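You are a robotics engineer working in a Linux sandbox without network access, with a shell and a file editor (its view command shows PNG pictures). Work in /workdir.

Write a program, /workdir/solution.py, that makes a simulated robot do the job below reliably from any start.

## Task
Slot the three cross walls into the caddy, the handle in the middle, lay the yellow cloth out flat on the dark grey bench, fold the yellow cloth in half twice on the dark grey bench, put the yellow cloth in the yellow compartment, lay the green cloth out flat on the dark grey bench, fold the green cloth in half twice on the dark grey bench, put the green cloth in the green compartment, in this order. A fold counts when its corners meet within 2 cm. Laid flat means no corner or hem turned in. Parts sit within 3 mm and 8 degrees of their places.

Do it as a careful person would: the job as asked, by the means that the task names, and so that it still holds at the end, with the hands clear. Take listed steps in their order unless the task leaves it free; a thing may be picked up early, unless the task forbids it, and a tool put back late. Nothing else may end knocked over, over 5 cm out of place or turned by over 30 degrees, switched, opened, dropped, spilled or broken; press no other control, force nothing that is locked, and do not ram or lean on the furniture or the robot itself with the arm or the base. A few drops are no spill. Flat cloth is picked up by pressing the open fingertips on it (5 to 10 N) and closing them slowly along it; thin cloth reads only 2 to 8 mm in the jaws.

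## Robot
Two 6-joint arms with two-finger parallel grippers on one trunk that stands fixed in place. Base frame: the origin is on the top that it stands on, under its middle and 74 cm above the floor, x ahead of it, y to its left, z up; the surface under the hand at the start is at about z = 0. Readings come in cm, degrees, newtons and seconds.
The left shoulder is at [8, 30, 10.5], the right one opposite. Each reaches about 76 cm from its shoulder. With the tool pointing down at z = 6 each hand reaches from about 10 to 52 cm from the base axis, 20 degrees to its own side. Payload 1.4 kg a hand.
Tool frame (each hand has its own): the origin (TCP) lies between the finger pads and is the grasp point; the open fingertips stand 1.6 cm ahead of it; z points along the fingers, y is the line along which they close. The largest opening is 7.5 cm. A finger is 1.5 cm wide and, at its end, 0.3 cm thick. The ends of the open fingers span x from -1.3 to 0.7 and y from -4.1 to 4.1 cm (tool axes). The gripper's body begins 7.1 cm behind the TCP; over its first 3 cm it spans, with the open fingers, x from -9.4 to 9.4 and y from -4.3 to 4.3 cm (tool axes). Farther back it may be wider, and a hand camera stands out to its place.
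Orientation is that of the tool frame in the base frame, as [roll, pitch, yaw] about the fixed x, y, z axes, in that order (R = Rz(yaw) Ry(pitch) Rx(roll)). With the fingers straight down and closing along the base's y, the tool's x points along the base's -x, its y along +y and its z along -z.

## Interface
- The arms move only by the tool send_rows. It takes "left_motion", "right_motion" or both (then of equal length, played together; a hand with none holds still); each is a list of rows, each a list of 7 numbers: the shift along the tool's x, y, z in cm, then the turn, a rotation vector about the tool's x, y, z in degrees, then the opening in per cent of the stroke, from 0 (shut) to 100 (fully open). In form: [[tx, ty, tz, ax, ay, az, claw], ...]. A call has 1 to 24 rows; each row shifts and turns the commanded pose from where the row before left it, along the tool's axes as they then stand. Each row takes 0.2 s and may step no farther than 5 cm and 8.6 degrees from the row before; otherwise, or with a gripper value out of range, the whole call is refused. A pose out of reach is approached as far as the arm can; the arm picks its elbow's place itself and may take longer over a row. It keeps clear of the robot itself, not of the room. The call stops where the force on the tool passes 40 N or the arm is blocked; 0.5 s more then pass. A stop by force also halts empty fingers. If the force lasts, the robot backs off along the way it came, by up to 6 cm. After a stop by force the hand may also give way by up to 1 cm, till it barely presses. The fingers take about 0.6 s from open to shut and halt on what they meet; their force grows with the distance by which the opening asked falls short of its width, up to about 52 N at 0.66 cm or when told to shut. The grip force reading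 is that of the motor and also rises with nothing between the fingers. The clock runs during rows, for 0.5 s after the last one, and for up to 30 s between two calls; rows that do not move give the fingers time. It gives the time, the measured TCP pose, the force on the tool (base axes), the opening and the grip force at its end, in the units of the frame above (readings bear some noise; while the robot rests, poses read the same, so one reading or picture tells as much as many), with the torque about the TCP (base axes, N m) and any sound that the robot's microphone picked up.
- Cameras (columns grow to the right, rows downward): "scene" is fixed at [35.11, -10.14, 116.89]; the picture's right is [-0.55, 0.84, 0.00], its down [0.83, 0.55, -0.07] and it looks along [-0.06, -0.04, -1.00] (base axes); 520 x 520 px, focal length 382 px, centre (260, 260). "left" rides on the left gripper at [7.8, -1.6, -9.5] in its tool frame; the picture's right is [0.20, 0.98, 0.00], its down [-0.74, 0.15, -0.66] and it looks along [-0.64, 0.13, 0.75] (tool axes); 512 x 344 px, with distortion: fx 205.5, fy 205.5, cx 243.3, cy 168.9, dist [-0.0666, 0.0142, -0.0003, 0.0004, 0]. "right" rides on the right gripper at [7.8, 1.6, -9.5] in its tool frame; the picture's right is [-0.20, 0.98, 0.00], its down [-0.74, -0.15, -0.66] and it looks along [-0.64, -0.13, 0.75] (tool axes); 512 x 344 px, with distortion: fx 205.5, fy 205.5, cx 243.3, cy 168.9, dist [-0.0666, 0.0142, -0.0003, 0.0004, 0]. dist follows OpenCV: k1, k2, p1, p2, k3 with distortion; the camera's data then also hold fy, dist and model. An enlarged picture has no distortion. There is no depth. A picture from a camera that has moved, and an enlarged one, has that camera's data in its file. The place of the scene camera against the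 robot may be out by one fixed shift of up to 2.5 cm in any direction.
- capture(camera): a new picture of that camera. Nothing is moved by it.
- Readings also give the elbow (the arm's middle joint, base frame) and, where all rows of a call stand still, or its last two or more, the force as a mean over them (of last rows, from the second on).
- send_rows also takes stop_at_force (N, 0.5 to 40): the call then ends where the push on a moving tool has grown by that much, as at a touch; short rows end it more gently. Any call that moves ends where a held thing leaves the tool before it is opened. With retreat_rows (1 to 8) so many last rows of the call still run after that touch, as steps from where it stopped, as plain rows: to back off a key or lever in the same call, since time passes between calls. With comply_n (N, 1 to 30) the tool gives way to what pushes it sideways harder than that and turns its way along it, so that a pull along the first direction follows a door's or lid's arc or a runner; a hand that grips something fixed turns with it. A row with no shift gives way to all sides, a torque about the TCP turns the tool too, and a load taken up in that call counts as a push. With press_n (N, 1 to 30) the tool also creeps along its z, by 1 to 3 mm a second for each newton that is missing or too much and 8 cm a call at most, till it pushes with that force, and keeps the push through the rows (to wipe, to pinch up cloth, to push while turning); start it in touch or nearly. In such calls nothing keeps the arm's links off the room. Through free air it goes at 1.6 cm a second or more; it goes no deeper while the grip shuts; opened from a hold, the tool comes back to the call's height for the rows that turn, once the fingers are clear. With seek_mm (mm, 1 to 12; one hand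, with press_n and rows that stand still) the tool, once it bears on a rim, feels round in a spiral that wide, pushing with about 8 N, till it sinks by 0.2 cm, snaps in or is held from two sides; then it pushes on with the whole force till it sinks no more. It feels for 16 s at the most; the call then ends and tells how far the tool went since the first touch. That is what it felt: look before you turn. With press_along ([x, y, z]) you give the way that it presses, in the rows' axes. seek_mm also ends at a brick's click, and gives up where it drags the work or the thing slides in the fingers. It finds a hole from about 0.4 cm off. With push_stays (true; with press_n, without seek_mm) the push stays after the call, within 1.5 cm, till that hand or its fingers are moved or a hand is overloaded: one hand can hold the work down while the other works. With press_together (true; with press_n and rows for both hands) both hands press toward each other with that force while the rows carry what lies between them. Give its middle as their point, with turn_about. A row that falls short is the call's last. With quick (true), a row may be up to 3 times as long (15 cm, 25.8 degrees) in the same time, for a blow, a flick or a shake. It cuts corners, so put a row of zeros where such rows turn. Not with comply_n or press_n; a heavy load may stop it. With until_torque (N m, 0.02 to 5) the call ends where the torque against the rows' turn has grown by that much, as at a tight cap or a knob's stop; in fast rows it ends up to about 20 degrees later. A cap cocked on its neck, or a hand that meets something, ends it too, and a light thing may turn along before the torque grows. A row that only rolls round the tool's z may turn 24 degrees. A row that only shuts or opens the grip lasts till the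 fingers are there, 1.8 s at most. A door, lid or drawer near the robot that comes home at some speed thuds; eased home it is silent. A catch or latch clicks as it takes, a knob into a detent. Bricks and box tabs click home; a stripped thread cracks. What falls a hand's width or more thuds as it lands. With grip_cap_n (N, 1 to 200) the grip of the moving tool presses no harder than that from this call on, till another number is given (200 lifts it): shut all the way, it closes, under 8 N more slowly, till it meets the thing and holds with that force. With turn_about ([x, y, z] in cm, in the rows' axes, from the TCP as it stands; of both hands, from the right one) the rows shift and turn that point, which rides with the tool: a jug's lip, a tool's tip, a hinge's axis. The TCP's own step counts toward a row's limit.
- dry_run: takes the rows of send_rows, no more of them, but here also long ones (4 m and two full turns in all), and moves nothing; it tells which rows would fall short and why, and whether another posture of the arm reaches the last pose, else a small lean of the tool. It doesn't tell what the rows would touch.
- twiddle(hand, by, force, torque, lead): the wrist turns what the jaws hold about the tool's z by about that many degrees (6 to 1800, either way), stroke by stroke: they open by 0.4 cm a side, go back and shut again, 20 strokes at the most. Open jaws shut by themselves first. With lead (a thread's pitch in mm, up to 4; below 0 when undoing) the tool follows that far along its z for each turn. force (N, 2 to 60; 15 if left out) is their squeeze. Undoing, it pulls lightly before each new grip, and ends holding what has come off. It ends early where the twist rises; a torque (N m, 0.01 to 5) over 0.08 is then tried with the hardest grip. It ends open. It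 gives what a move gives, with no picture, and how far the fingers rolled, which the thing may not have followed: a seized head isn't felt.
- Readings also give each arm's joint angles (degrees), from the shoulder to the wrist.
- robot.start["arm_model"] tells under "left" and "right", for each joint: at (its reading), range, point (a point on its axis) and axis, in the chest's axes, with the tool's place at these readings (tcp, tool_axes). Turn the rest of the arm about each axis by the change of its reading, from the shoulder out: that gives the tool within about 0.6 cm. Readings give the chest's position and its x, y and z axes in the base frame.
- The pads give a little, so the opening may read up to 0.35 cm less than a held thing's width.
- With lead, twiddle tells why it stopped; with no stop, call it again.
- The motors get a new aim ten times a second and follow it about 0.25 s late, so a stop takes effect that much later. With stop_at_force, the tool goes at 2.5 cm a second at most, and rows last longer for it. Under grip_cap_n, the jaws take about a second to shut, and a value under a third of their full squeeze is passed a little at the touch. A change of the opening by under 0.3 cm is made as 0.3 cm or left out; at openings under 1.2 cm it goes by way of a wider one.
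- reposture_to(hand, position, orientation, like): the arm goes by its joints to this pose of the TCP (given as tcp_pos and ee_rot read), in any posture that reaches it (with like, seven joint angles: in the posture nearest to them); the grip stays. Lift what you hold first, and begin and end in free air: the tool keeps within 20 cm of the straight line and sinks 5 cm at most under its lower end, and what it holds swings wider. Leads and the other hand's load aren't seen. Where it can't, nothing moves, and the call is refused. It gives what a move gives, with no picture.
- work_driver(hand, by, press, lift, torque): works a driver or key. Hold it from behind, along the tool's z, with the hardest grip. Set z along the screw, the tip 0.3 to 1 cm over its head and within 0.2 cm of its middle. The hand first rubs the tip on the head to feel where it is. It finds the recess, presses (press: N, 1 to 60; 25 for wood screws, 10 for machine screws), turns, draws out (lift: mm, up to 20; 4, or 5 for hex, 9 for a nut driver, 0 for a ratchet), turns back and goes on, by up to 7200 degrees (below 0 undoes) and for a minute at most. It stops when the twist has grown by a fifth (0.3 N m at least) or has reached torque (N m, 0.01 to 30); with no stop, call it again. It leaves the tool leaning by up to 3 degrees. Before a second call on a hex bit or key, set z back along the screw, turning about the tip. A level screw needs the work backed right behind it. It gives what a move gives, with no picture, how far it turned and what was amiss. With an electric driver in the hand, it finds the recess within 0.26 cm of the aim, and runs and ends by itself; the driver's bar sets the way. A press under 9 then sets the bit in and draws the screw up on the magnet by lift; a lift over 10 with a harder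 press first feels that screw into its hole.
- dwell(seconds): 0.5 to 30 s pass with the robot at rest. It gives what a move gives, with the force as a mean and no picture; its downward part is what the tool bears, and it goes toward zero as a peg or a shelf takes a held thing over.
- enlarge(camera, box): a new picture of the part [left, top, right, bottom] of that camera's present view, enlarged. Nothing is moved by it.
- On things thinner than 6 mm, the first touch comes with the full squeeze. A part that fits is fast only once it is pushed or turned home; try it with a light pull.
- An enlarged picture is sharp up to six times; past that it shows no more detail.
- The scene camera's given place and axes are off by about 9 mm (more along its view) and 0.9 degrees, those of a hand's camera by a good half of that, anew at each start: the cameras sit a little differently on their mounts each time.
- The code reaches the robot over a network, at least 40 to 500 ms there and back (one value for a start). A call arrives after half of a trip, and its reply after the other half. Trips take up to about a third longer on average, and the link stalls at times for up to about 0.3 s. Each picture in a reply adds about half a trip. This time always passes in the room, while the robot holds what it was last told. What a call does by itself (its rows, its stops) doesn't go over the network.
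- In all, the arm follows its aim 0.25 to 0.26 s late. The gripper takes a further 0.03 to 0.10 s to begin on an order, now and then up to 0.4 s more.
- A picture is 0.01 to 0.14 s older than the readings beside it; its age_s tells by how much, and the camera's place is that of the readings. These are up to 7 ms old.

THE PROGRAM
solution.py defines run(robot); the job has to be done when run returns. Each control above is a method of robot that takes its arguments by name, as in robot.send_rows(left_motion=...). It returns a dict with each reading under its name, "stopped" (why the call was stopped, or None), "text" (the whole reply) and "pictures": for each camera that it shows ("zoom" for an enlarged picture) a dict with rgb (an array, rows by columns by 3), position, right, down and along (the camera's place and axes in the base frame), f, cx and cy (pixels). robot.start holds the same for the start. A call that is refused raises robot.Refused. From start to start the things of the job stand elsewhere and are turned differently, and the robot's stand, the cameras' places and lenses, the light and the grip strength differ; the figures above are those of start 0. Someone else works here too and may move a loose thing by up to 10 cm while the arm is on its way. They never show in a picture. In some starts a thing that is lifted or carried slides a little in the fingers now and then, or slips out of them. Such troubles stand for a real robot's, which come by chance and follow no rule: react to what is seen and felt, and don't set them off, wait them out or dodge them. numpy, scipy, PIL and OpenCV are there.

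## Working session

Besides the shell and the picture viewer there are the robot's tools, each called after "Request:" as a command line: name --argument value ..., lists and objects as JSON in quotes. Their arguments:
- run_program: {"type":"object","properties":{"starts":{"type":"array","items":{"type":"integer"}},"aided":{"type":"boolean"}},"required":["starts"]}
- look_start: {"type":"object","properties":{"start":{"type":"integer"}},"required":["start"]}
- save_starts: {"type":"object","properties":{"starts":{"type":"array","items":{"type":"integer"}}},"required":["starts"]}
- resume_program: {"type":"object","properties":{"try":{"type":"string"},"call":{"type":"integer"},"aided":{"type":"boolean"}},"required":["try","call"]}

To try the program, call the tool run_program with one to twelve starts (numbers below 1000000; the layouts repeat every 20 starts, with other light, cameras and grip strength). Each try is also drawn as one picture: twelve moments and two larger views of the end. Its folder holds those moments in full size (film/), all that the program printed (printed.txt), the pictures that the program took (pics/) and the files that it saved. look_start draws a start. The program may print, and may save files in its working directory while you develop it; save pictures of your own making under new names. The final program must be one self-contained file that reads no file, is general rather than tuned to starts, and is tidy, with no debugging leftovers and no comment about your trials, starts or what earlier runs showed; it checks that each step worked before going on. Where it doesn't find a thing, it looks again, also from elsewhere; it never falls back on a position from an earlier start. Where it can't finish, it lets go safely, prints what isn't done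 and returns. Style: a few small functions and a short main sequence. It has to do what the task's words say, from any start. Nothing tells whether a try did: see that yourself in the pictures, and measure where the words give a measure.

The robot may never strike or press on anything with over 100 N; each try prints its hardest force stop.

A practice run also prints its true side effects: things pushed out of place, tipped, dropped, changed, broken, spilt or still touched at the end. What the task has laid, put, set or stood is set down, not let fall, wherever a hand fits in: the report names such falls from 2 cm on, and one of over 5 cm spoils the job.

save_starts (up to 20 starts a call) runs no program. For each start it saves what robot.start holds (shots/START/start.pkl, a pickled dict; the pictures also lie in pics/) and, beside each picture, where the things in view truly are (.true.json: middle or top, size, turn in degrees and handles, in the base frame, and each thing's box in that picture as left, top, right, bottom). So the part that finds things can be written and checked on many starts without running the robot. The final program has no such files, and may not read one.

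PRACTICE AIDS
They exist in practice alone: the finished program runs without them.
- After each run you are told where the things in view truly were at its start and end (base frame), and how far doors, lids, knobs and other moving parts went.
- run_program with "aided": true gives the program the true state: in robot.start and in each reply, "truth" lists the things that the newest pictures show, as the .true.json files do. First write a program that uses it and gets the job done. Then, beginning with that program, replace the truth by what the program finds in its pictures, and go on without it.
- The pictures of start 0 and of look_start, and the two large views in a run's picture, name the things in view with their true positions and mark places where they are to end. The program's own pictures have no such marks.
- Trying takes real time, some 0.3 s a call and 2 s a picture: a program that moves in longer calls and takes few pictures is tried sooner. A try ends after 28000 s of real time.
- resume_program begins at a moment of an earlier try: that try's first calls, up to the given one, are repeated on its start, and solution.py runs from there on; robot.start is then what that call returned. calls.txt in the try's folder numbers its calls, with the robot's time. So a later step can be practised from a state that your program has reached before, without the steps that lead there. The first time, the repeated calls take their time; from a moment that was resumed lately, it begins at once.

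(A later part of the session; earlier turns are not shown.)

```bash
cd /workdir; cat src/h_cloth.py
```

```text
# ---------------------------------------------------------------- seeing the cloths

SIDE, CELL = 28.2, .2
DIAGONALS = np.array([[1, 1, 0], [-1, 1, 0], [-1, -1, 0], [1, -1, 0.]])


class Patch(Placed):
    """A cloth's outline, with the rectangle round it, whose x lies within 45 degrees of `toward`."""

    def __init__(self, grid, mask, toward):
        points = self.points = grid[mask] * [1, 1, 0]
        self.area, self.depths = len(points) * CELL ** 2, CELL * ndimage.distance_transform_edt(mask)[mask]
        middle, _, angle = cv2.minAreaRect(np.float32(points[:, :2]))
        self.angle = toward + wrap(angle - toward, 90)
        self.origin, self.axes = at(middle), turn(self.angle * UP)
        local = (points - self.origin) @ self.axes
        self.size = np.ptp(local, axis=0)[:2] + CELL
        reach = local @ DIAGONALS.T
        self.corners = np.array([points[r > r.max() - CELL].mean(0) for r in reach.T]) + CELL / 2 * DIAGONALS @ self.axes.T

    @property
    def sides(self):
        return np.linalg.norm(self.corners - np.roll(self.corners, 1, 0), axis=1)

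    def filled(self, tip, radius):
        """The share of a disc round this point that the cloth covers: a quarter at a corner."""
        return (np.linalg.norm(self.points - tip, axis=1) < radius).sum() * CELL ** 2 / (np.pi * radius ** 2)

    def lies_flat(self, slack=1.):
        return self.area > (SIDE - .8 * slack) ** 2 and self.sides.min() > SIDE - slack

    def neighbours(self):
        """The two neighbouring tips that look most like corners of the cloth, the left one first as seen from its middle."""
        hull, found = cv2.approxPolyDP(cv2.convexHull(np.float32(self.points[:, :2])), .8, True)[:, 0], []
        for left, right in itertools.permutations(map(at, hull), 2):
            outward, span = unit(np.cross(left - right, UP)), dist(left, right)
            beyond = ((self.points - left) @ outward > 0).mean()
            blunt = sum(max(self.filled(tip, 5) - .26, 0) for tip in (left, right))
            found.append((blunt + beyond - .2 * outward[0] * self.area / SIDE ** 2 - min(span, SIDE) / 200
                          + max(13 - span, span - 30, 0), len(found), left, right))
        return min(found)[2:]


def cloth_patch(cell, view, colour, toward, least=40):
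    """The largest patch of this colour on the bench, or None."""
    grid = ground_grid((-25, -102), (62, 2), CELL, .15)
    mask = view.sample(grid, tints(view)[colour]) > .5
    for body in (cell.caddy, cell.rest):
        mask &= ~within((grid - body.origin) @ body.axes, *(body.high.max(0)[:2] + 1.2)).astype(bool)
    labels, _ = ndimage.label(ndimage.binary_opening(mask, iterations=2))
    sizes = np.bincount(labels.ravel(), minlength=2)[1:]
    if sizes.max() * CELL ** 2 < least:
        return None
    return Patch(grid, ndimage.binary_fill_holes(labels == 1 + sizes.argmax()), toward)


def see_cloth(cell, colour, expected, toward=0.):
    """The cloth from above, with the arms out of the way of the place where it is expected."""
    for _ in range(4):
        aside = expected[1] < -42
        cell.stand_aside(*((35, -5, 36) if aside else ()))
        view = cell.overhead(None if aside else expected + 24 * DIAGONALS)
        patch = cloth_patch(cell, view, colour, toward) or cloth_patch(cell, cell.overhead(), colour, toward)
        if patch is None:
            expected = at([30, -85 - expected[1]])
        elif (patch.origin[1] < -42) == aside and (aside or dist(patch.origin, expected) < 9):
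            note(f'  see {colour} at {patch.origin[:2]} {patch.angle:.1f} size {patch.size} area {patch.area:.0f} sides {patch.sides} fill {A(*[patch.filled(c, 2.5) for c in patch.corners])} {true_cloth(cell, colour, patch)}')  # dev
            keep_patch(view, patch)  # dev
            return patch
        else:
            expected = patch.origin
    raise Trouble(f'the {colour} cloth was not found')


def sight_hem(cell, view, colour, corner, outward, inward, inset, doubt=2.5):
    """The point of the hem at `inset` from this corner, as a hand's picture shows it; as expected where it is hidden."""
    expected = corner + inset * inward
    grid = ground_grid(np.minimum(corner, expected) - doubt - 1, np.maximum(corner, expected) + doubt + 1, .1, .2)
    labels, _ = ndimage.label(ndimage.binary_opening(view.sample(grid, tints(view)[colour]) > .5))
    points = grid[labels == 1 + np.argmax(np.bincount(labels.ravel(), minlength=2)[1:])] * [1, 1, 0]
    if len(points) < 100:
        raise Lost(f'the {colour} cloth is not where it was')
    reach = points @ unit(outward - inward)
    tip = points[reach > reach.max() - .15].mean(0)
    band = points[abs((points - tip) @ inward - inset) < .5]
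    found = tip + inset * inward + max((band - tip) @ outward, default=9) * outward
    ring = np.array([p + .5 * heading(a) for p in (tip, found) for a in range(0, 360, 45)])
    hidden = any((body.cast(view.origin, ring - view.origin)[0] < 1).any() for body in (cell.caddy, *cell.screens()))
    im = view.rgb.copy(); [cv2.circle(im, tuple(int(x) for x in view.pixels(p + .2 * UP)), 3, (255, 0, 255), 1) for p in (tip, found)]; keep_image(im, 's')  # dev
    note(f'   hem {(found - expected)[:2]} hidden {hidden} held {view.holds(view.pixels(ring)).all()}')  # dev
    if hidden or not view.holds(view.pixels(ring)).all():
        return expected
    return found if dist(tip, corner) < doubt and dist(found, expected) < doubt + inset else expected


# ---------------------------------------------------------------- handling the cloths

PRESS, HELD = 8., .1


def bear(arms, force):
    """Let the hands, which touch the bench, bear straight down with this force."""
    rows = {arm: [] for arm in arms}
    for arm in arms:
        for arm.push in np.linspace(arm.push, force, 5)[1:]:
            rows[arm] += arm.rows([(*arm.aim, arm.opening)])
    send(rows)


def pin(arm, pose, opening=0., force=6.):
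    """Hold cloth down with the fingertips."""
    arm.move(*arm.route(*raised(pose, 2), 9, opening))
    arm.move(pose, step=.7)
    bear([arm], force)


def unpin(arm, *stops):
    bear([arm], 0)
    arm.move((at(arm.pose[0], 6),), *stops, step=2.5)


def press(spots, force=PRESS):
    """Bring open fingertips down on the bench at a pose for each arm, till both fingers of each hand bear."""
    drive({arm: [raised(pose, 1.5)] for arm, pose in spots.items()}, step=2)
    settle(*spots, within=.15, tries=2)
    drive({arm: [pose] for arm, pose in spots.items()}, step=.5)
    for arm in spots: log(arm, 'touch')  # dev
    bear(spots, force)
    rolls, last = dict.fromkeys(spots, 1.2), dict.fromkeys(spots, 0.)
    for _ in range(6):
        plans = {}
        for arm in spots:
            (tip, axes), axis = arm.aim, unit(np.cross(UP, arm.aim[1][:, 1]))
            moment, lack = arm.read('moment') @ axis, force - arm.read('wrist_force')[2]
            log(arm, f'level {moment:.2f} push {arm.push:.1f}')  # dev
            roll = np.sign(moment) * (abs(moment) > .016 * arm.opening and rolls[arm] > .4)
            rolls[arm] /= 2 if roll * last[arm] < 0 else 1
            if roll or lack > 2.5:
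                arm.push = min(arm.push + np.clip(lack / 3, 0, 1.5), force + 5)
                plans[arm], last[arm] = [(tip - .03 * UP, turn(roll * rolls[arm] * axis) @ axes)], roll or last[arm]
        if not plans:
            break
        drive(plans)


def pinch(spots, way, opening, force=PRESS, least=HELD, stack=0.):
    """Gather cloth between pressed fingertips. Along `way` one finger sweeps while the other pins; with none, both sweep.
    Cloth that reads thinner than `least` lacks a layer, and is spread out again."""
    press(spots, force)
    aims = {arm: arm.aim for arm in spots}

    def sweep(*widths, speed=.35):
        for _ in range(3):
            try:
                return drive({arm: [(tip + (opening - max(width, 1)) / 2 * way,
                                     turn(np.degrees(stack / max(width, 2) - stack / opening) * np.cross(way, UP)) @ axes, width)
                                    for width in widths] for arm, (tip, axes) in aims.items()}, step=.5, grip=speed)
            except Slipped:
                for arm in spots:
                    arm.opening = min(arm.opening, arm.width)
                bear(spots, force)
                widths = widths[-1:]

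    sweep(*np.linspace(opening, 1.3, 4)[1:])
    sweep(0, speed=STROKE)
    sweep(0)
    for arm in spots: log(arm, 'pinched')  # dev
    held = {arm: (at(arm.pose[0], tip[2]), axes) for arm, (tip, axes) in spots.items()}
    bear(spots, 0)
    if min(arm.width for arm in spots) < least:
        tr('missed', spots)  # dev
        bear(spots, PRESS / 2)
        sweep(opening, speed=.7)
        bear(spots, 0)
        raise Lost('the fingers did not get all the layers')
    return held


def take_hems(cell, colour, corners, way, inset, depth, **how):
    """Pinch up `depth` of the hem from which `way` leads into the cloth. Each arm has a corner and tool axes that face in from it."""
    inward, opening = {arm: unit(np.cross(axes[:, 1], UP)) for arm, (_, axes) in corners.items()}, depth + .7

    def over(arm, along, height):
        corner, axes = corners[arm]
        return arm.reaching(corner + along * inward[arm] + height * UP, arm.attitude(corner, axes))

    drive({arm: arm.route(*over(arm, inset - 5, 8), 10, opening) for arm in corners})
    drive({arm: [over(arm, inset - 1.3, 5.5)] for arm in corners})
    hems = {arm: sight_hem(cell, look(arm), colour, corner, -way, inward[arm], inset) for arm, (corner, _) in corners.items()}
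    tr('before')  # dev
    held = pinch({arm: (hems[arm] + (depth - opening / 2) * way + (.05 + .6 * axes[:, 2] @ inward[arm]) * UP, axes)
                  for arm, (_, axes) in corners.items()}, way, opening, **how)
    tr('pinched', corners)  # dev
    return held


def haul(plans, **how):
    """Move hands that hold cloth; layers that settle in the fingers stop the robot, which then goes on."""
    for _ in range(4):
        try:
            drive(plans, **how)
            plans = dict.fromkeys(plans, [])
        except Slipped:
            arm, stops = next(iter(plans.items()))
            nearest = int(np.argmin([np.linalg.norm(stop[0] - arm.aim[0]) for stop in stops]))
            plans = {arm: stops[nearest:] for arm, stops in plans.items()}
        if min(arm.width for arm in plans) < HELD:
            break
        if not any(plans.values()):
            return
    raise Slipped('the cloth is not in the fingers')


def along(spots, way, *steps):
    """Stops for each arm from its pose: so far along `way`, so high, and with the fingertips trailing by so many degrees."""
    return {arm: [(tip + ahead * way + height * UP, turn(tilt * np.cross(UP, way)) @ axes, *opening)
                  for ahead, height, tilt, *opening in steps] for arm, (tip, axes) in spots.items()}


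def iron(hems, way):
    """Sweep a finger of each hand out to a pose on the hem, low enough to unroll it, and press it flat."""
    drive(along(hems, way, (-1.5, 1.5, -5), (.2, 1.5, -5)), step=.7)
    drive(along(hems, way, (.8, .6, -5), (.8, .3, -5)), step=.3)
    bear(hems, PRESS)
    send({arm: [arm.row(inverse(arm.base, *arm.command))] * 5 for arm in hems})
    bear(hems, 0)
    drive(along(hems, way, (.8, 4.5, -5)), step=1.5)


def lay_hems(hems, way, depth, tilt=18):
    """Lower the held hems, so that each comes to lie at its pose, let them go and smooth them out."""
    haul(along(hems, way, (-depth - 2, 2.5, tilt), (-depth, 1.5, tilt)), step=1.)
    tr('down', hems)  # dev
    drive(along(hems, way, (1 - depth, 1.8, tilt, 3)), grip=.8)
    iron(hems, way)
    tr('ironed')  # dev


def trail(patch, grip, path):
    """How far a cloth turns that is drawn along `path` by the point `grip`, given from its middle."""
    turned = 0.
    for step in np.diff(path, axis=0):
        turned += np.degrees(np.cross(turn(turned * UP) @ grip, step)[2] / (patch.size @ patch.size / 14 + grip @ grip))
    return turned


def drag(arm, path, by=0.):
    """Draw cloth along the path under shut fingertips, which turn by this angle on the way."""
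    yaw = bearing(path.mean(0) - arm.base)
    poses = [arm.reaching(p, arm.attitude(p, tool(yaw + turned))) for p, turned in zip(path, np.linspace(-by / 2, by / 2, len(path)))]
    pin(arm, poses[0], force=4)
    arm.move(*poses[1:], step=1.8)
    unpin(arm)


def slide(cell, patch, goal):
    """Draw the cloth to the goal, by the point that turns it square on the way."""
    way, found = unit(goal - patch.origin), []
    inner = patch.points[patch.depths > min(3, .7 * patch.depths.max())]
    for grip, quarter in itertools.product(np.unique(inner.round(), axis=0) - patch.origin, (-90, 0, 90)):
        by = quarter - wrap(patch.angle, 90)
        path = np.linspace(patch.origin + grip, goal + turn(by * UP) @ grip, 10)
        if abs(by) < 60 and all(19 < dist(p, cell.right.base) < 58 for p in path):
            found.append((abs(trail(patch, grip, path) - by) + abs(by) / 5 - grip @ way + 20 * max(3 - grip @ way, 0), len(found), path, by))
    if not found:
        raise Trouble('the cloth is out of reach')
    note(f' slide {patch.origin} -> {goal} by {min(found)[3]:.0f} cost {min(found)[0]:.0f} path {min(found)[2][[0, -1], :2].ravel()}')  # dev
    drag(cell.right, *min(found)[2:])


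def tug(cell, patch):
    """Draw the slack out of the cloth's shortest side, by its corner that is farther from the arm."""
    side = patch.sides.argmin()
    other, tip = sorted(patch.corners[[side - 1, side]], key=lambda corner: dist(corner, cell.right.base))
    outward = unit(tip - patch.origin)
    note(f' tug {tip}')  # dev
    drag(cell.right, tip - 4 * outward + np.outer([0, 1.6], unit(tip - other) + outward))


def swivel(cell, patch, goal, by):
    """Turn a cloth by this angle and bring it to the goal, under two pressed fingertips."""
    arm, yaw = cell.right, patch.angle + 90 * (patch.size[0] > 1.4 * patch.size[1])
    yaw += 180 * round((bearing(patch.origin - arm.base) - by / 2 - yaw) / 180)
    arm.move(*arm.route(patch.origin + 3 * UP, tool(yaw), 9, STROKE))
    press({arm: (patch.origin + .1 * UP, tool(yaw))})
    (start, axes), more = arm.aim, by * 1.04
    arm.move((at([(start[0] + goal[0]) / 2, min(start[1], goal[1])], start[2]), turn(.8 * more * UP) @ axes),
             (at(goal, start[2]), turn(more * UP) @ axes), step=1.2, spin=3)
    log(arm, f'swivelled {by:.0f}')  # dev
    unpin(arm)


def bring(cell, colour, patch, goal, angle):
    """Bring a folded cloth to the goal, with its outline's x at this angle; gives its outline there."""
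    for _ in range(4):
        if dist(patch.origin, goal) < 2 and abs(patch.angle - angle) < 8:
            break
        by = np.clip(angle - patch.angle, -110, 110)
        swivel(cell, patch, goal, by)
        patch = see_cloth(cell, colour, goal, patch.angle + by)
    return patch


# ---------------------------------------------------------------- laying flat, folding and putting away


def spread(cell, colour, patch):
    """Take the cloth by two neighbouring corners, draw it taut, lift it till it hangs and lay it down trailing."""
    arms, (left, right) = cell.arms, patch.neighbours()
    angle, place = bearing(np.cross(left - right, UP)), at([cell.right.base[0] + 37, cell.caddy.origin[1] - 29])
    note(f' spread {left} {right} angle {angle:.0f}'); DEV['F'] = (place, 0); keep_patch(DEV['view'], patch, [left, right])  # dev
    if abs(angle) > 15 or dist((left + right) / 2, place) > 5:
        by = np.clip(-angle, -100, 100)
        return swivel(cell, patch, place - turn(-angle * UP) @ ((left + right) / 2 - patch.origin), by)

    def line(x, span, lean):
        return {arm: (place + [x, arm.side * span / 2, 0], tool(-90 * arm.side, lean + 5 * arm.side)) for arm in arms}

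    corners = {arm: (corner, tool(angle - 90 * arm.side, 30 + 5 * arm.side)) for arm, corner in zip(arms, (left, right))}
    held = take_hems(cell, colour, corners, -heading(angle), 2.2, 3.4 if patch.area > .55 * SIDE ** 2 else 5.2)
    haul(along(held, -X, (0, 4, 0)), step=1.4)
    for span in np.arange(min(dist(*[tip for tip, _ in held.values()]), SIDE - 4) - 1, SIDE - 1, 1.5):
        haul(along(line(-2, span, 30), -X, (0, 8, 0)), step=1.4)
        taut = dist(*[arm.pose[0] for arm in arms])
        note(f'   span {span:.1f} taut {taut:.1f} w {[a.width for a in arms]}')  # dev
        if taut < span - 1:
            break
    haul(along(line(0, taut - .6, 30), -X, (-5, 20, 10), (-9, 30, 18)), step=2)
    tr('hung', arms); keep_image(cell.overhead().rgb, 'h')  # dev
    haul(along(line(3, taut - .6, 25), -X, (-3, 25.5, 18), (2, 23, 18), (13, 12, 15)), step=1.5)
    lay_hems(line(-23.5, taut, 10), -X, 3.3, 12)
    drive(along(line(-23.5, taut + 6, 10), -X, (-10, 11, 0)), step=2.5)


def lay_flat(cell, colour):
    """Bring the cloth, flat and square, to where both hands reach it."""
    goal, expected = at([cell.right.base[0] + 26.5, cell.caddy.origin[1] - 16.5 - SIDE / 2]), at([25, -62])
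    tugs = 0
    for _ in range(14):
        patch = see_cloth(cell, colour, expected)
        expected = goal if patch.origin[0] > goal[0] - 6 or patch.origin[1] > -36 else at([goal[0], patch.origin[1] + 4])
        try:
            if dist(patch.origin, goal) > (6 if patch.lies_flat(2) else 11):
                slide(cell, patch, expected)
            elif patch.lies_flat(3) and not patch.lies_flat() and tugs < 2:
                tugs += 1
                tug(cell, patch)
            elif not patch.lies_flat(1.5):
                tugs = 0
                spread(cell, colour, patch)
            elif dist(patch.origin, goal) > 2 or abs(patch.angle) > 7:
                swivel(cell, patch, goal, -patch.angle)
            else:
                return patch
        except (Lost, Stopped) as trouble:
            note('RETRY lay_flat', repr(trouble))  # dev
            cell.let_go()
    raise Trouble(f'the {colour} cloth could not be laid flat')


def fold_once(cell, colour, patch):
    """Pinch up the cloth's middle line at both ends, lift it till the halves hang together, and lay them down."""
    arms, way, opening = cell.arms, -patch.axes[:, 0], 5.
    inward = {arm: -arm.side * patch.axes[:, 1] for arm in arms}
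    sides = dict(zip(arms, (patch.corners[[0, 1]], patch.corners[[3, 2]])))
    spots = {arm: (sides[arm].mean(0), tool(patch.angle - 90, lean)) for arm, lean in zip(arms, (20, PAR['lean']))}

    def ends(arm, corners):
        view = look(arm)
        return [sight_hem(cell, view, colour, corner, end * way, inward[arm], .3) for corner, end in zip(corners, (-1, 1))]

    drive({arm: arm.route(*raised(spot, 9), 10, opening) for arm, spot in spots.items()})
    for arm, bias in zip(arms, (0, PAR['bias'])):
        spots[arm] = np.mean(ends(arm, sides[arm]), 0) + 1.7 * inward[arm] - bias * way + .1 * UP, spots[arm][1]
    DEV['F'] = (patch.origin, patch.angle); tr('before')  # dev
    held = {arm: (tip - .3 * inward[arm], axes) for arm, (tip, axes) in pinch(spots, 0 * way, opening).items()}
    tr('pinched', arms)  # dev
    hang = (SIDE - opening) / 2
    haul(along(held, way, (0, 4, 0), (0, 8, 4), (-3, hang + 1.5, 10), (-4, hang + 3, 12)), step=1.4)
    tr('hung', arms[:1])  # dev
    haul(along(held, way, (-2, hang + .8, 12), (2.5, hang - .8, 16), (6.5, hang - 3, 20), (11.5, 3, 20), (13.5, .8, 20)), step=1.2)
    tr('down')  # dev
    drive(along(held, way, (14.3, 1.2, 20, 3)), grip=.8)
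    drive(along({arm: (tip - inward[arm], axes) for arm, (tip, axes) in held.items()}, way, (14, 7, 10), (6, 10, 5)), step=2)
    strip = see_cloth(cell, colour, patch.origin + 7 * way)
    tr('done')  # dev
    return strip


def take_end(cell, colour, patch, inset, depth):
    """Pinch up both layers at the strip's far end, while the left hand holds its middle down; gives the right hand's pose."""
    left, right, way, inward = *cell.arms, -patch.axes[:, 1], -patch.axes[:, 0]
    if PAR['pin']: pin(left, left.reaching(patch.corners[0] + inset * inward + 14 * way + .1 * UP, (35, 0, 0)), force=PAR['pin'])
    try:
        return take_hems(cell, colour, {right: (patch.corners[0], tool(patch.angle + 180, 5))}, way, inset, depth,
                         force=11, least=.28, stack=.15)[right]
    finally:
        if PAR['pin']: unpin(left, left.reaching(at(left.base + 30 * heading(-55), 14), (15, 0, 0)))


def fold_twice(cell, colour, patch):
    """Turn the strip, take its far end near the two corners, carry it over and lay it on the near end."""
    arm, depth, inset = cell.right, 4.3, 4.
    place = at([arm.base[0] + 26.5, cell.caddy.origin[1] - 21.5])
    for attempt in itertools.count():
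        patch = bring(cell, colour, patch, place, -90)
        DEV['F'] = (patch.origin, patch.angle + 90)  # dev
        try:
            start, axes = take_end(cell, colour, patch, inset, depth)
            break
        except Lost:
            note('RETRY twice')  # dev
            if attempt == 3:
                raise
            patch = see_cloth(cell, colour, place, -90)
    way, inward = -patch.axes[:, 1], -patch.axes[:, 0]
    hem = patch.corners[3] + inset * inward
    run = dist(start, hem) - depth - .6
    rise = [(run * (1 - np.cos(np.pi * part)) / 2, .42 * run * np.sin(np.pi * part), 18 * part) for part in (.14, .28, .4, .5)]
    haul(along({arm: (start, axes)}, way, *rise), step=1.4)
    for doubt, steps in ((6, ((-depth - 6.5, 6.5, 18), (-depth - 4, 4, 18))), (2.5, ())):
        with contextlib.suppress(Lost):
            hem = sight_hem(cell, look(arm), colour, hem - inset * inward, way, inward, inset, doubt)
        if steps:
            haul(along({arm: (hem, axes)}, way, *steps), step=1.2)
    lay_hems({arm: (hem + .45 * inward, axes)}, way, depth - 1.7)
    corner = {arm: (hem + (1.5 - inset) * inward, axes)}
    drive(along(corner, way, (-7, 4.5, 0), (-7, 1.5, 0)), step=1.5)
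    iron(corner, way)
    arm.move((hem - 10 * way - 3 * inward + 11 * UP,), step=2.5)
    packet = see_cloth(cell, colour, patch.origin + 7 * way)
    tr('done')  # dev
    return packet


def blade(yaw, lean):
    """Tool axes with the fingers leaning toward `yaw`, one above the other."""
    return tool(yaw, lean) @ turn(-90 * UP)


def scoop(cell, patch):
    """Push the cloth, fold first, onto the left hand's lower finger, and grip all its layers."""
    left, right, wide, gap, depth = *cell.arms, 3.2, 1.7, PAR['depth']
    way, fold, axes = patch.axes[:, 0], patch.corners[[0, 3]].mean(0), blade(patch.angle + 180, 55)

    def jaws(height, opening):
        return fold + gap * way + height * UP - (opening / 2 + .3) * axes[:, 1], axes, opening

    left.move(*left.route(*jaws(1.5, wide)[:2], 14, wide))
    settle(left, tries=2)
    left.move(jaws(0, wide), step=.4)
    bear([left], 3); log(left, 'down'); tr('before')  # dev
    pin(right, (fold - 5 * way + .3 * UP, tool(patch.angle, 15)), STROKE, 5)
    right.move((right.aim[0] + (gap + depth) * way,), step=.5); log(right, 'pushed'); tr('under', [left])  # dev
    unpin(right, (fold - 12 * way + 12 * UP,))
    bear([left], 0)
    left.move(jaws(.3, 0), (), grip=1)
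    log(left, 'gripped'); tr('pinched', [left])  # dev
    if left.width < 2 * HELD:
        raise Lost('the fingers did not get the cloth')


def draw_in(cell, middle, yaw):
    """Draw the held cloth over the side of the caddy into the compartment round `middle`."""
    arm, way, end = cell.left, heading(yaw + 90), 5.2
    path = [(middle + ahead * way + height * UP, blade(yaw - 90, lean))
            for ahead, height, lean in ((-19, 11, 40), (-12, 13, 30), (end - 7.5, 10, 30), (end - 3.5, 6.5, 30), (end, 2.6, 30))]
    haul({arm: [raised(arm.aim, 3), *path[:3]]}, step=1.4, spin=4)
    DEV['F'] = (middle, yaw + 90); tr('hung', [arm])  # dev
    haul({arm: path[3:]}, step=1.2, spin=4)
    tr('laid', [arm])  # dev
    tip, axes = arm.aim
    arm.move((tip - .5 * axes[:, 1], axes, 1.8), (tip - .5 * axes[:, 1] - 6 * axes[:, 2],), grip=.8, step=1)
    arm.move((at(arm.aim[0], 13),), step=2)


def put_in(cell, colour, patch):
    """Turn the cloth's fold toward its compartment and put it in."""
    cell.find_caddy()
    middle, yaw = cell.caddy.point((1 if colour == 'yellow' else -1) * PITCH / 2, 0, 0), wrap(bearing(cell.caddy.axes[:, 0]), 180)
    place = at([cell.right.base[0] + 24, cell.caddy.origin[1] - 31])
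    for attempt in range(3):
        patch = bring(cell, colour, patch, place, yaw + 90)
        DEV['F'] = (patch.origin, patch.angle)  # dev
        try:
            scoop(cell, patch)
            draw_in(cell, middle, yaw)
        except (Lost, Stopped) as trouble:
            note('RETRY put_in', repr(trouble))  # dev
            cell.let_go()
        cell.stand_aside()
        keep_image(cell.overhead(cell.caddy.corners()).rgb, 'e'); tr('done')  # dev
        patch = cloth_patch(cell, cell.overhead(place + 26 * DIAGONALS), colour, yaw + 90, 8)
        if patch is None:
            return
        if patch.area < .2 * SIDE ** 2:
            break
    raise Trouble(f'the {colour} cloth did not go into its compartment')
```

Request:
run_program --starts '[120,121,122,123,124,125,126,127,128,129,130,131]' --aided true

```text
start 120: the program ran to its end; ended at 402 s after 252 calls; force stops 0; side effects: none; picture: runs/075_start120/film.png
truly, at the start (base frame, cm): end wall middle [27.3, -18.4, 2.3], turned 165.0 degrees; handle wall middle [28.1, -15.3, 3.6], turned 165.0 degrees; end wall middle [28.9, -12.2, 2.3], turned 165.0 degrees; yellow cloth middle [43.2, -65.6, 0.0], its own corners [[59.5, -76.8, -2.7], [54.6, -49.3, 0.1], [26.7, -54.8, 0.1], [32.8, -82.3, 0.3]], 100% lying open; dark grey bench top [18.5, -29.0, 0.0], turned 90.0 degrees; yellow compartment top [40.4, 5.5, 0.5], turned 90.0 degrees; green cloth middle [15.8, -65.2, 0.1], its own corners [[25.3, -83.5, 0.1], [33.9, -56.8, 0.1], [7.1, -47.6, 0.1], [-1.6, -74.4, 0.1]], 100% lying open; green compartment top [21.6, 5.5, 0.5], turned 90.0 degrees; wall rest middle [28.1, -15.3, 0.8], turned 75.0 degrees; cloth caddy middle [31.0, 5.5, 2.0], turned 90.0 degrees
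truly, at the end (base frame, cm): end wall middle [49.8, 5.5, 2.3], turned -90.0 degrees; handle wall middle [31.0, 5.6, 3.6], turned -90.0 degrees; end wall middle [12.2, 5.6, 2.3], turned -90.0 degrees; yellow cloth middle [40.2, 5.1, 1.0], its own corners [[48.3, -1.2, 0.6], [45.2, -1.2, 0.6], [43.7, -3.6, 3.0], [46.5, -1.6, 0.6]], 31% lying open; dark grey bench top [18.5, -29.0, 0.0], turned 90.0 degrees; yellow compartment top [40.4, 5.5, 0.5], turned 90.0 degrees; green cloth middle [15.8, -65.1, 0.0], its own corners [[25.3, -83.5, 0.1], [33.8, -56.7, 0.1], [7.1, -47.6, 0.1], [-1.6, -74.4, 0.1]], 100% lying open; green compartment top [21.6, 5.5, 0.5], turned 90.0 degrees; cloth caddy middle [31.0, 5.5, 2.0], turned 90.0 degrees; wall rest middle [-9.3, -40.1, 0.8], turned -121.0 degrees; wipes carton middle [-8.0, 24.0, 5.5], turned 86.0 degrees

start 121: the program ran to its end; ended at 607 s after 315 calls; force stops 0; side effects: none; picture: runs/075_start121/film.png
truly, at the start (base frame, cm): end wall middle [19.2, -18.5, 2.3], turned 155.0 degrees; handle wall middle [20.5, -15.6, 3.6], turned 155.0 degrees; end wall middle [21.9, -12.7, 2.3], turned 155.0 degrees; yellow cloth middle [38.9, -61.6, 0.0], its own corners [[54.2, -75.4, 0.1], [52.8, -47.3, 0.1], [24.5, -48.3, 0.1], [25.8, -76.4, 0.1]], 100% lying open; dark grey bench top [18.5, -29.0, 0.0], turned 90.0 degrees; yellow compartment top [40.4, 5.5, 0.5], turned 90.0 degrees; green cloth middle [13.1, -65.6, 0.1], its own corners [[29.8, -77.7, 0.1], [25.4, -49.9, 0.2], [-2.7, -53.9, 0.1], [1.7, -81.7, 0.1]], 100% lying open; green compartment top [21.6, 5.5, 0.5], turned 90.0 degrees; wall rest middle [20.5, -15.6, 0.8], turned 65.0 degrees; cloth caddy middle [31.0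, 5.5, 2.0], turned 90.0 degrees
truly, at the end (base frame, cm): end wall middle [49.5, 5.5, 2.3], turned -90.0 degrees; handle wall middle [30.7, 5.6, 3.6], turned -90.0 degrees; end wall middle [11.9, 5.7, 2.3], turned -90.0 degrees; yellow cloth middle [39.5, 6.1, 1.2], its own corners [[48.5, 0.9, 0.6], [41.9, 0.4, 0.6], [43.5, -2.9, 0.6], [46.3, -0.3, 0.6]], 30% lying open; dark grey bench top [18.5, -29.0, 0.0], turned 90.0 degrees; yellow compartment top [40.1, 5.6, 0.5], turned 90.0 degrees; green cloth middle [13.1, -65.6, 0.0], its own corners [[29.8, -77.7, 0.1], [25.4, -49.9, 0.1], [-2.7, -53.9, 0.1], [1.7, -81.7, 0.1]], 100% lying open; green compartment top [21.3, 5.6, 0.5], turned 90.0 degrees; cloth caddy middle [30.7, 5.6, 2.0], turned 90.0 degrees; wall rest middle [-9.8, -40.3, 0.8], turned -120.0 degrees; wipes carton middle [-8.0, 24.0, 5.5], turned 86.0 degrees

start 122: the program ran to its end; ended at 552 s after 318 calls; force stops 0; side effects: none; picture: runs/075_start122/film.png
truly, at the start (base frame, cm): end wall middle [29.9, -26.4, 2.3], turned 157.0 degrees; handle wall middle [31.1, -23.4, 3.6], turned 157.0 degrees; end wall middle [32.3, -20.5, 2.3], turned 157.0 degrees; yellow cloth middle [36.7, -59.3, 0.1], its own corners [[49.9, -75.1, 0.1], [52.5, -47.1, 0.1], [24.3, -44.0, 0.1], [21.7, -72.0, 0.3]], 100% lying open; dark grey bench top [13.5, -29.0, 0.0], turned 90.0 degrees; yellow compartment top [35.4, 5.5, 0.5], turned 90.0 degrees; green cloth middle [6.9, -61.0, 0.0], its own corners [[19.7, -77.2, 0.1], [23.0, -49.2, 0.1], [-5.1, -45.4, 0.1], [-8.4, -73.4, 0.1]], 100% lying open; green compartment top [16.6, 5.5, 0.5], turned 90.0 degrees; wall rest middle [31.1, -23.4, 0.8], turned 67.0 degrees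; cloth caddy middle [26.0, 5.5, 2.0], turned 90.0 degrees
truly, at the end (base frame, cm): end wall middle [44.8, 5.4, 2.3], turned -90.0 degrees; handle wall middle [26.0, 5.5, 3.6], turned -90.0 degrees; end wall middle [7.2, 5.5, 2.3], turned -90.0 degrees; yellow cloth middle [29.9, -22.9, 0.5], its own corners [[38.5, -28.8, 0.1], [38.3, -28.0, 0.1], [25.0, -31.5, 0.1], [30.3, -32.4, 0.9]], 35% lying open; dark grey bench top [13.5, -29.0, 0.0], turned 90.0 degrees; yellow compartment top [35.4, 5.5, 0.5], turned 90.0 degrees; green cloth middle [6.9, -61.0, 0.0], its own corners [[19.7, -77.2, 0.1], [23.0, -49.2, 0.1], [-5.1, -45.4, 0.1], [-8.4, -73.4, 0.1]], 100% lying open; green compartment top [16.6, 5.5, 0.5], turned 90.0 degrees; cloth caddy middle [26.0, 5.5, 2.0], turned 90.0 degrees; wall rest middle [-9.9, -40.6, 0.8], turned -91.0 degrees

start 123: the program ran to its end; ended at 515 s after 254 calls; force stops 0; side effects: none; picture: runs/075_start123/film.png
truly, at the start (base frame, cm): end wall middle [26.5, -19.2, 2.3], turned 162.0 degrees; handle wall middle [27.4, -16.2, 3.6], turned 162.0 degrees; end wall middle [28.4, -13.1, 2.3], turned 162.0 degrees; yellow cloth middle [43.9, -64.1, 0.0], its own corners [[55.8, -81.0, 0.1], [58.3, -53.3, -3.7], [32.8, -47.8, 0.1], [27.9, -75.6, 0.1]], 100% lying open; dark grey bench top [18.5, -29.0, 0.0], turned 90.0 degrees; yellow compartment top [40.4, 5.5, 0.5], turned 90.0 degrees; green cloth middle [14.5, -67.4, 0.0], its own corners [[28.9, -82.1, 0.1], [29.3, -54.0, 0.1], [0.9, -53.2, 0.1], [0.6, -81.3, 0.1]], 100% lying open; green compartment top [21.6, 5.5, 0.5], turned 90.0 degrees; wall rest middle [27.4, -16.2, 0.8], turned 72.0 degrees; cloth caddy middle [31.0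, 5.5, 2.0], turned 90.0 degrees
truly, at the end (base frame, cm): end wall middle [49.7, 5.8, 2.3], turned -89.0 degrees; handle wall middle [30.9, 5.7, 3.6], turned -89.0 degrees; end wall middle [12.1, 5.3, 2.3], turned -89.0 degrees; yellow cloth middle [39.6, 6.4, 1.0], its own corners [[49.3, 3.4, 0.6], [44.6, 0.5, 0.6], [44.9, -2.9, 0.6], [46.8, 0.6, 0.6]], 32% lying open; dark grey bench top [18.5, -29.0, 0.0], turned 90.0 degrees; yellow compartment top [40.3, 5.7, 0.5], turned 91.0 degrees; green cloth middle [14.5, -67.4, 0.0], its own corners [[29.0, -82.1, 0.1], [29.1, -54.0, 0.1], [0.9, -53.2, 0.1], [0.6, -81.3, 0.1]], 100% lying open; green compartment top [21.5, 5.5, 0.5], turned 91.0 degrees; cloth caddy middle [30.9, 5.6, 2.0], turned 91.0 degrees; wall rest middle [-8.1, -40.2, 0.8], turned -121.0 degrees; wipes carton middle [-8.0, 24.0, 5.5], turned 86.0 degrees

start 124: the program ran to its end; ended at 460 s after 239 calls; force stops 0; side effects: none; picture: runs/075_start124/film.png
truly, at the start (base frame, cm): end wall middle [25.0, -26.5, 2.3], turned -143.0 degrees; handle wall middle [23.1, -24.0, 3.6], turned -143.0 degrees; end wall middle [21.2, -21.4, 2.3], turned -143.0 degrees; yellow cloth middle [36.0, -59.9, 0.1], its own corners [[51.4, -73.6, 0.1], [49.8, -45.5, 0.1], [21.4, -46.7, 0.1], [23.1, -74.8, 0.3]], 100% lying open; dark grey bench top [13.5, -29.0, 0.0], turned 90.0 degrees; yellow compartment top [35.4, 5.5, 0.5], turned 90.0 degrees; green cloth middle [8.8, -65.7, 0.1], its own corners [[23.9, -79.7, 0.1], [22.9, -51.7, 0.2], [-5.5, -52.2, 0.1], [-4.4, -80.3, 0.1]], 100% lying open; green compartment top [16.6, 5.5, 0.5], turned 90.0 degrees; wall rest middle [23.1, -24.0, 0.8], turned 127.0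 degrees; cloth caddy middle [26.0, 5.5, 2.0], turned 90.0 degrees
truly, at the end (base frame, cm): end wall middle [44.8, 5.5, 2.3], turned -90.0 degrees; handle wall middle [26.0, 5.4, 3.6], turned -90.0 degrees; end wall middle [7.2, 5.4, 2.3], turned -90.0 degrees; yellow cloth middle [35.2, 5.7, 1.2], its own corners [[42.3, -1.1, 0.6], [40.4, -1.1, 0.6], [39.0, -3.5, 0.6], [40.5, -0.8, 0.7]], 28% lying open; dark grey bench top [13.5, -29.0, 0.0], turned 90.0 degrees; yellow compartment top [35.4, 5.5, 0.5], turned 90.0 degrees; green cloth middle [8.8, -65.7, 0.0], its own corners [[23.9, -79.7, 0.1], [22.8, -51.6, 0.1], [-5.5, -52.2, 0.1], [-4.4, -80.3, 0.1]], 100% lying open; green compartment top [16.6, 5.5, 0.5], turned 90.0 degrees; cloth caddy middle [26.0, 5.5, 2.0], turned 90.0 degrees; wall rest middle [-10.8, -41.2, 0.8], turned -90.0 degrees; wipes carton middle [-13.0, 24.0, 5.5], turned 86.0 degrees

start 125: the program ran to its end; ended at 695 s after 388 calls; force stops 0; side effects: none; picture: runs/075_start125/film.png
truly, at the start (base frame, cm): end wall middle [32.7, -21.4, 2.3], turned -143.0 degrees; handle wall middle [30.7, -18.9, 3.6], turned -143.0 degrees; end wall middle [28.8, -16.3, 2.3], turned -143.0 degrees; yellow cloth middle [34.2, -58.8, 0.0], its own corners [[49.8, -72.3, 0.1], [47.8, -44.3, 0.1], [19.5, -45.8, 0.1], [21.5, -73.8, 0.1]], 100% lying open; dark grey bench top [13.5, -29.0, 0.0], turned 90.0 degrees; yellow compartment top [35.4, 5.5, 0.5], turned 90.0 degrees; green cloth middle [7.6, -63.2, 0.1], its own corners [[24.2, -75.3, 0.1], [19.9, -47.5, 0.2], [-8.2, -51.5, 0.1], [-3.8, -79.3, 0.1]], 100% lying open; green compartment top [16.6, 5.5, 0.5], turned 90.0 degrees; wall rest middle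 [30.7, -18.9, 0.8], turned 127.0 degrees; cloth caddy middle [26.0, 5.5, 2.0], turned 90.0 degrees
truly, at the end (base frame, cm): end wall middle [44.6, 5.6, 2.3], turned -92.0 degrees; handle wall middle [25.8, 6.0, 3.6], turned -91.0 degrees; end wall middle [7.0, 6.5, 2.3], turned -92.0 degrees; yellow cloth middle [34.7, 5.1, 1.3], its own corners [[42.0, -0.7, 0.7], [40.0, -1.1, 0.6], [37.9, -3.4, 3.5], [40.2, -1.7, 0.6]], 29% lying open; dark grey bench top [13.5, -29.0, 0.0], turned 90.0 degrees; yellow compartment top [35.2, 5.8, 0.5], turned 89.0 degrees; green cloth middle [7.6, -63.2, 0.0], its own corners [[24.2, -75.3, 0.1], [19.9, -47.5, 0.1], [-8.2, -51.5, 0.1], [-3.8, -79.3, 0.1]], 100% lying open; green compartment top [16.4, 6.3, 0.5], turned 89.0 degrees; cloth caddy middle [25.8, 6.1, 2.0], turned 89.0 degrees; wall rest middle [-10.2, -40.5, 0.8], turned -90.0 degrees

start 126: the program ran to its end; ended at 530 s after 307 calls; force stops 0; side effects: none; picture: runs/075_start126/film.png
truly, at the start (base frame, cm): end wall middle [26.0, -22.8, 2.3], turned 165.0 degrees; handle wall middle [26.8, -19.7, 3.6], turned 165.0 degrees; end wall middle [27.6, -16.6, 2.3], turned 165.0 degrees; yellow cloth middle [35.5, -66.4, 0.0], its own corners [[47.2, -83.4, 0.1], [52.4, -55.7, 0.1], [24.5, -50.1, 0.1], [19.4, -77.7, 0.1]], 100% lying open; yellow compartment top [35.4, 5.5, 0.5], turned 90.0 degrees; green cloth middle [9.3, -65.5, 0.1], its own corners [[21.0, -82.5, 0.1], [26.2, -54.8, 0.1], [-1.6, -49.2, 0.1], [-6.8, -76.8, 0.1]], 100% lying open; green compartment top [16.6, 5.5, 0.5], turned 90.0 degrees; wall rest middle [26.8, -19.7, 0.8], turned 75.0 degrees; cloth caddy middle [26.0, 5.5, 2.0], turned 90.0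 degrees
truly, at the end (base frame, cm): end wall middle [44.8, 6.1, 2.3], turned -89.0 degrees; handle wall middle [25.9, 5.8, 3.6], turned -89.0 degrees; end wall middle [7.2, 5.7, 2.3], turned -89.0 degrees; yellow cloth middle [29.3, -22.1, 0.6], its own corners [[37.9, -28.2, 0.1], [35.6, -28.1, 0.1], [30.0, -25.0, 0.1], [27.8, -32.2, 0.1]], 31% lying open; dark grey bench top [13.5, -29.0, 0.0], turned 90.0 degrees; yellow compartment top [35.4, 5.9, 0.5], turned 91.0 degrees; green cloth middle [9.3, -65.5, 0.0], its own corners [[21.1, -82.5, 0.1], [26.1, -54.7, 0.1], [-1.6, -49.2, 0.1], [-6.8, -76.8, 0.1]], 100% lying open; green compartment top [16.6, 5.7, 0.5], turned 91.0 degrees; cloth caddy middle [26.0, 5.8, 2.0], turned 91.0 degrees; wall rest middle [-9.8, -40.2, 0.8], turned -121.0 degrees

start 127: the program ran to its end; ended at 494 s after 274 calls; force stops 0; side effects: none; picture: runs/075_start127/film.png
truly, at the start (base frame, cm): end wall middle [27.3, -17.7, 2.3], turned -145.0 degrees; handle wall middle [25.5, -15.1, 3.6], turned -145.0 degrees; end wall middle [23.7, -12.5, 2.3], turned -145.0 degrees; yellow cloth middle [35.9, -66.9, 0.1], its own corners [[48.9, -82.9, 0.1], [51.8, -54.9, 0.1], [23.7, -51.5, 0.1], [20.8, -79.5, 0.3]], 100% lying open; yellow compartment top [35.4, 5.5, 0.5], turned 90.0 degrees; green cloth middle [10.4, -60.7, 0.1], its own corners [[24.0, -76.2, 0.1], [25.9, -48.1, 0.1], [-2.4, -45.8, 0.1], [-4.2, -73.8, 0.1]], 100% lying open; green compartment top [16.6, 5.5, 0.5], turned 90.0 degrees; wall rest middle [25.5, -15.1, 0.8], turned 125.0 degrees; cloth caddy middle [26.0, 5.5, 2.0], turned 90.0 degrees
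truly, at the end (base frame, cm): end wall middle [44.8, 5.7, 2.3], turned -90.0 degrees; handle wall middle [26.0, 5.7, 3.6], turned -90.0 degrees; end wall middle [7.3, 5.6, 2.3], turned -90.0 degrees; yellow cloth middle [35.7, 4.8, 1.0], its own corners [[42.6, -2.2, 0.6], [43.5, -0.9, 0.6], [40.7, -2.7, 0.8], [38.2, -3.3, 1.2]], 28% lying open; dark grey bench top [13.5, -29.0, 0.0], turned 90.0 degrees; yellow compartment top [35.4, 5.7, 0.5], turned 90.0 degrees; green cloth middle [10.4, -60.6, 0.0], its own corners [[24.1, -76.1, 0.1], [25.8, -47.9, 0.1], [-2.4, -45.8, 0.1], [-4.2, -73.9, 0.1]], 100% lying open; green compartment top [16.6, 5.6, 0.5], turned 90.0 degrees; cloth caddy middle [26.0, 5.6, 2.0], turned 90.0 degrees; wall rest middle [-9.9, -40.7, 0.8], turned -91.0 degrees

start 128: the program ran to its end; ended at 424 s after 233 calls; force stops 0; side effects: none; picture: runs/075_start128/film.png
truly, at the start (base frame, cm): end wall middle [22.8, -17.9, 2.3], turned -157.0 degrees; handle wall middle [21.5, -15.0, 3.6], turned -157.0 degrees; end wall middle [20.3, -12.0, 2.3], turned -157.0 degrees; yellow cloth middle [38.1, -58.9, 0.0], its own corners [[50.6, -75.3, 0.1], [53.5, -47.5, -2.2], [26.4, -43.1, 0.1], [22.6, -71.0, 0.1]], 100% lying open; yellow compartment top [35.4, 5.5, 0.5], turned 90.0 degrees; green cloth middle [11.3, -68.4, 0.1], its own corners [[24.4, -84.3, 0.1], [27.2, -56.3, 0.1], [-1.0, -53.1, 0.1], [-3.7, -81.1, 0.1]], 100% lying open; green compartment top [16.6, 5.5, 0.5], turned 90.0 degrees; wall rest middle [21.5, -15.0, 0.8], turned 113.0 degrees; cloth caddy middle [26.0, 5.5, 2.0], turned 90.0 degrees
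truly, at the end (base frame, cm): end wall middle [7.2, 5.6, 2.3], turned -90.0 degrees; handle wall middle [26.0, 5.4, 3.6], turned -90.0 degrees; end wall middle [44.8, 5.4, 2.3], turned -90.0 degrees; yellow cloth middle [35.9, 4.5, 1.0], its own corners [[43.8, -0.9, 0.7], [43.4, 0.1, 0.6], [39.9, -3.7, 3.0], [41.6, -2.6, 0.7]], 31% lying open; dark grey bench top [13.5, -29.0, 0.0], turned 90.0 degrees; yellow compartment top [35.4, 5.5, 0.5], turned 90.0 degrees; green cloth middle [11.3, -68.4, 0.0], its own corners [[24.4, -84.3, 0.1], [27.1, -56.3, 0.1], [-1.0, -53.1, 0.1], [-3.7, -81.1, 0.1]], 100% lying open; green compartment top [16.6, 5.5, 0.5], turned 90.0 degrees; cloth caddy middle [26.0, 5.5, 2.0], turned 90.0 degrees; wall rest middle [-9.1, -41.2, 0.8], turned -90.0 degrees

start 129: the program ran to its end; ended at 554 s after 323 calls; force stops 0; side effects: none; picture: runs/075_start129/film.png
truly, at the start (base frame, cm): end wall middle [23.6, -17.8, 2.3], turned -176.0 degrees; handle wall middle [23.4, -14.6, 3.6], turned -176.0 degrees; end wall middle [23.2, -11.4, 2.3], turned -176.0 degrees; yellow cloth middle [38.0, -60.6, 0.0], its own corners [[48.3, -78.5, 0.1], [53.4, -51.4, -3.7], [28.5, -43.4, 0.1], [21.0, -70.5, 0.1]], 100% lying open; dark grey bench top [13.5, -29.0, 0.0], turned 90.0 degrees; yellow compartment top [35.4, 5.5, 0.5], turned 90.0 degrees; green cloth middle [13.1, -61.0, 0.1], its own corners [[27.7, -75.6, 0.1], [27.8, -47.5, 0.2], [-0.6, -46.9, 0.1], [-0.7, -75.0, 0.1]], 100% lying open; green compartment top [16.6, 5.5, 0.5], turned 90.0 degrees; wall rest middle [23.4, -14.6, 0.8], turned 94.0 degrees; cloth caddy middle [26.0, 5.5, 2.0], turned 90.0 degrees
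truly, at the end (base frame, cm): end wall middle [44.8, 5.4, 2.3], turned -90.0 degrees; handle wall middle [26.0, 5.4, 3.6], turned -90.0 degrees; end wall middle [7.2, 5.5, 2.3], turned -90.0 degrees; yellow cloth middle [30.1, -24.6, 0.6], its own corners [[28.1, -30.4, 0.3], [35.5, -31.5, 0.1], [27.0, -31.0, 0.1], [21.8, -30.6, 0.5]], 28% lying open; dark grey bench top [13.5, -29.0, 0.0], turned 90.0 degrees; yellow compartment top [35.4, 5.5, 0.5], turned 90.0 degrees; green cloth middle [13.1, -61.0, 0.0], its own corners [[27.7, -75.6, 0.1], [27.7, -47.4, 0.1], [-0.6, -46.9, 0.1], [-0.7, -75.0, 0.1]], 100% lying open; green compartment top [16.6, 5.5, 0.5], turned 90.0 degrees; cloth caddy middle [26.0, 5.5, 2.0], turned 90.0 degrees; wall rest middle [-9.8, -40.7, 0.8], turned -90.0 degrees

start 130: the program ran to its end; ended at 501 s after 321 calls; force stops 0; side effects: none; picture: runs/075_start130/film.png
truly, at the start (base frame, cm): end wall middle [29.4, -23.1, 2.3], turned 174.0 degrees; handle wall middle [29.7, -19.9, 3.6], turned 174.0 degrees; end wall middle [30.1, -16.8, 2.3], turned 174.0 degrees; yellow cloth middle [39.0, -66.0, 0.0], its own corners [[52.2, -81.9, 0.1], [53.2, -54.0, -3.0], [26.7, -50.7, 0.1], [24.0, -78.7, 0.3]], 100% lying open; dark grey bench top [13.5, -29.0, 0.0], turned 90.0 degrees; yellow compartment top [35.4, 5.5, 0.5], turned 90.0 degrees; green cloth middle [12.1, -60.5, 0.1], its own corners [[24.0, -77.3, 0.2], [28.8, -49.6, 0.1], [1.0, -44.3, 0.1], [-3.8, -72.0, 0.1]], 100% lying open; green compartment top [16.6, 5.5, 0.5], turned 90.0 degrees; wall rest middle [29.7, -19.9, 0.8], turned 84.0 degrees; cloth caddy middle [26.0, 5.5, 2.0], turned 90.0 degrees
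truly, at the end (base frame, cm): end wall middle [44.8, 6.7, 2.3], turned -89.0 degrees; handle wall middle [26.0, 6.4, 3.6], turned -89.0 degrees; end wall middle [7.2, 6.1, 2.3], turned -89.0 degrees; yellow cloth middle [28.1, -21.9, 0.9], its own corners [[36.1, -24.8, 0.2], [34.3, -25.6, 0.1], [29.1, -13.7, 0.1], [24.7, -35.3, 1.7]], 27% lying open; dark grey bench top [13.5, -29.0, 0.0], turned 90.0 degrees; yellow compartment top [35.4, 6.6, 0.5], turned 91.0 degrees; green cloth middle [12.1, -60.5, 0.0], its own corners [[24.1, -77.3, 0.1], [28.8, -49.5, 0.1], [1.0, -44.3, 0.1], [-3.8, -72.0, 0.1]], 100% lying open; green compartment top [16.6, 6.3, 0.5], turned 91.0 degrees; cloth caddy middle [26.0, 6.5, 2.0], turned 91.0 degrees; wall rest middle [-9.9, -40.6, 0.8], turned -90.0 degrees

start 131: the program ran to its end; ended at 426 s after 250 calls; force stops 0; side effects: none; picture: runs/075_start131/film.png
truly, at the start (base frame, cm): end wall middle [31.4, -20.7, 2.3], turned 176.0 degrees; handle wall middle [31.6, -17.5, 3.6], turned 176.0 degrees; end wall middle [31.8, -14.3, 2.3], turned 176.0 degrees; yellow cloth middle [44.3, -66.8, 0.0], its own corners [[59.3, -79.3, -3.2], [57.0, -51.4, 0.1], [28.8, -54.8, 0.1], [32.7, -82.7, 0.1]], 100% lying open; dark grey bench top [18.5, -29.0, 0.0], turned 90.0 degrees; yellow compartment top [40.4, 5.5, 0.5], turned 90.0 degrees; green cloth middle [16.2, -71.2, 0.1], its own corners [[34.1, -81.5, 0.3], [26.8, -54.3, 0.1], [-0.8, -61.3, 0.1], [6.6, -88.4, 0.1]], 100% lying open; green compartment top [21.6, 5.5, 0.5], turned 90.0 degrees; wall rest middle [31.6, -17.5, 0.8], turned 86.0 degrees; cloth caddy middle [31.0, 5.5, 2.0], turned 90.0 degrees
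truly, at the end (base frame, cm): end wall middle [49.8, 5.6, 2.3], turned -90.0 degrees; handle wall middle [31.0, 5.5, 3.6], turned -90.0 degrees; end wall middle [12.2, 5.6, 2.3], turned -90.0 degrees; yellow cloth middle [40.1, 5.9, 1.1], its own corners [[47.8, -0.5, 0.6], [44.0, -1.2, 0.6], [44.5, -3.1, 0.6], [46.4, -0.1, 0.6]], 30% lying open; dark grey bench top [18.5, -29.0, 0.0], turned 90.0 degrees; yellow compartment top [40.4, 5.6, 0.5], turned 90.0 degrees; green cloth middle [16.2, -71.2, 0.0], its own corners [[34.1, -81.5, 0.1], [26.7, -54.3, 0.1], [-0.8, -61.3, 0.1], [6.6, -88.4, 0.1]], 100% lying open; green compartment top [21.6, 5.5, 0.5], turned 90.0 degrees; cloth caddy middle [31.0, 5.5, 2.0], turned 90.0 degrees; wall rest middle [-10.2, -40.3, 0.8], turned -90.0 degrees; wipes carton middle [-8.0, 24.0, 5.5], turned 86.0 degrees
```

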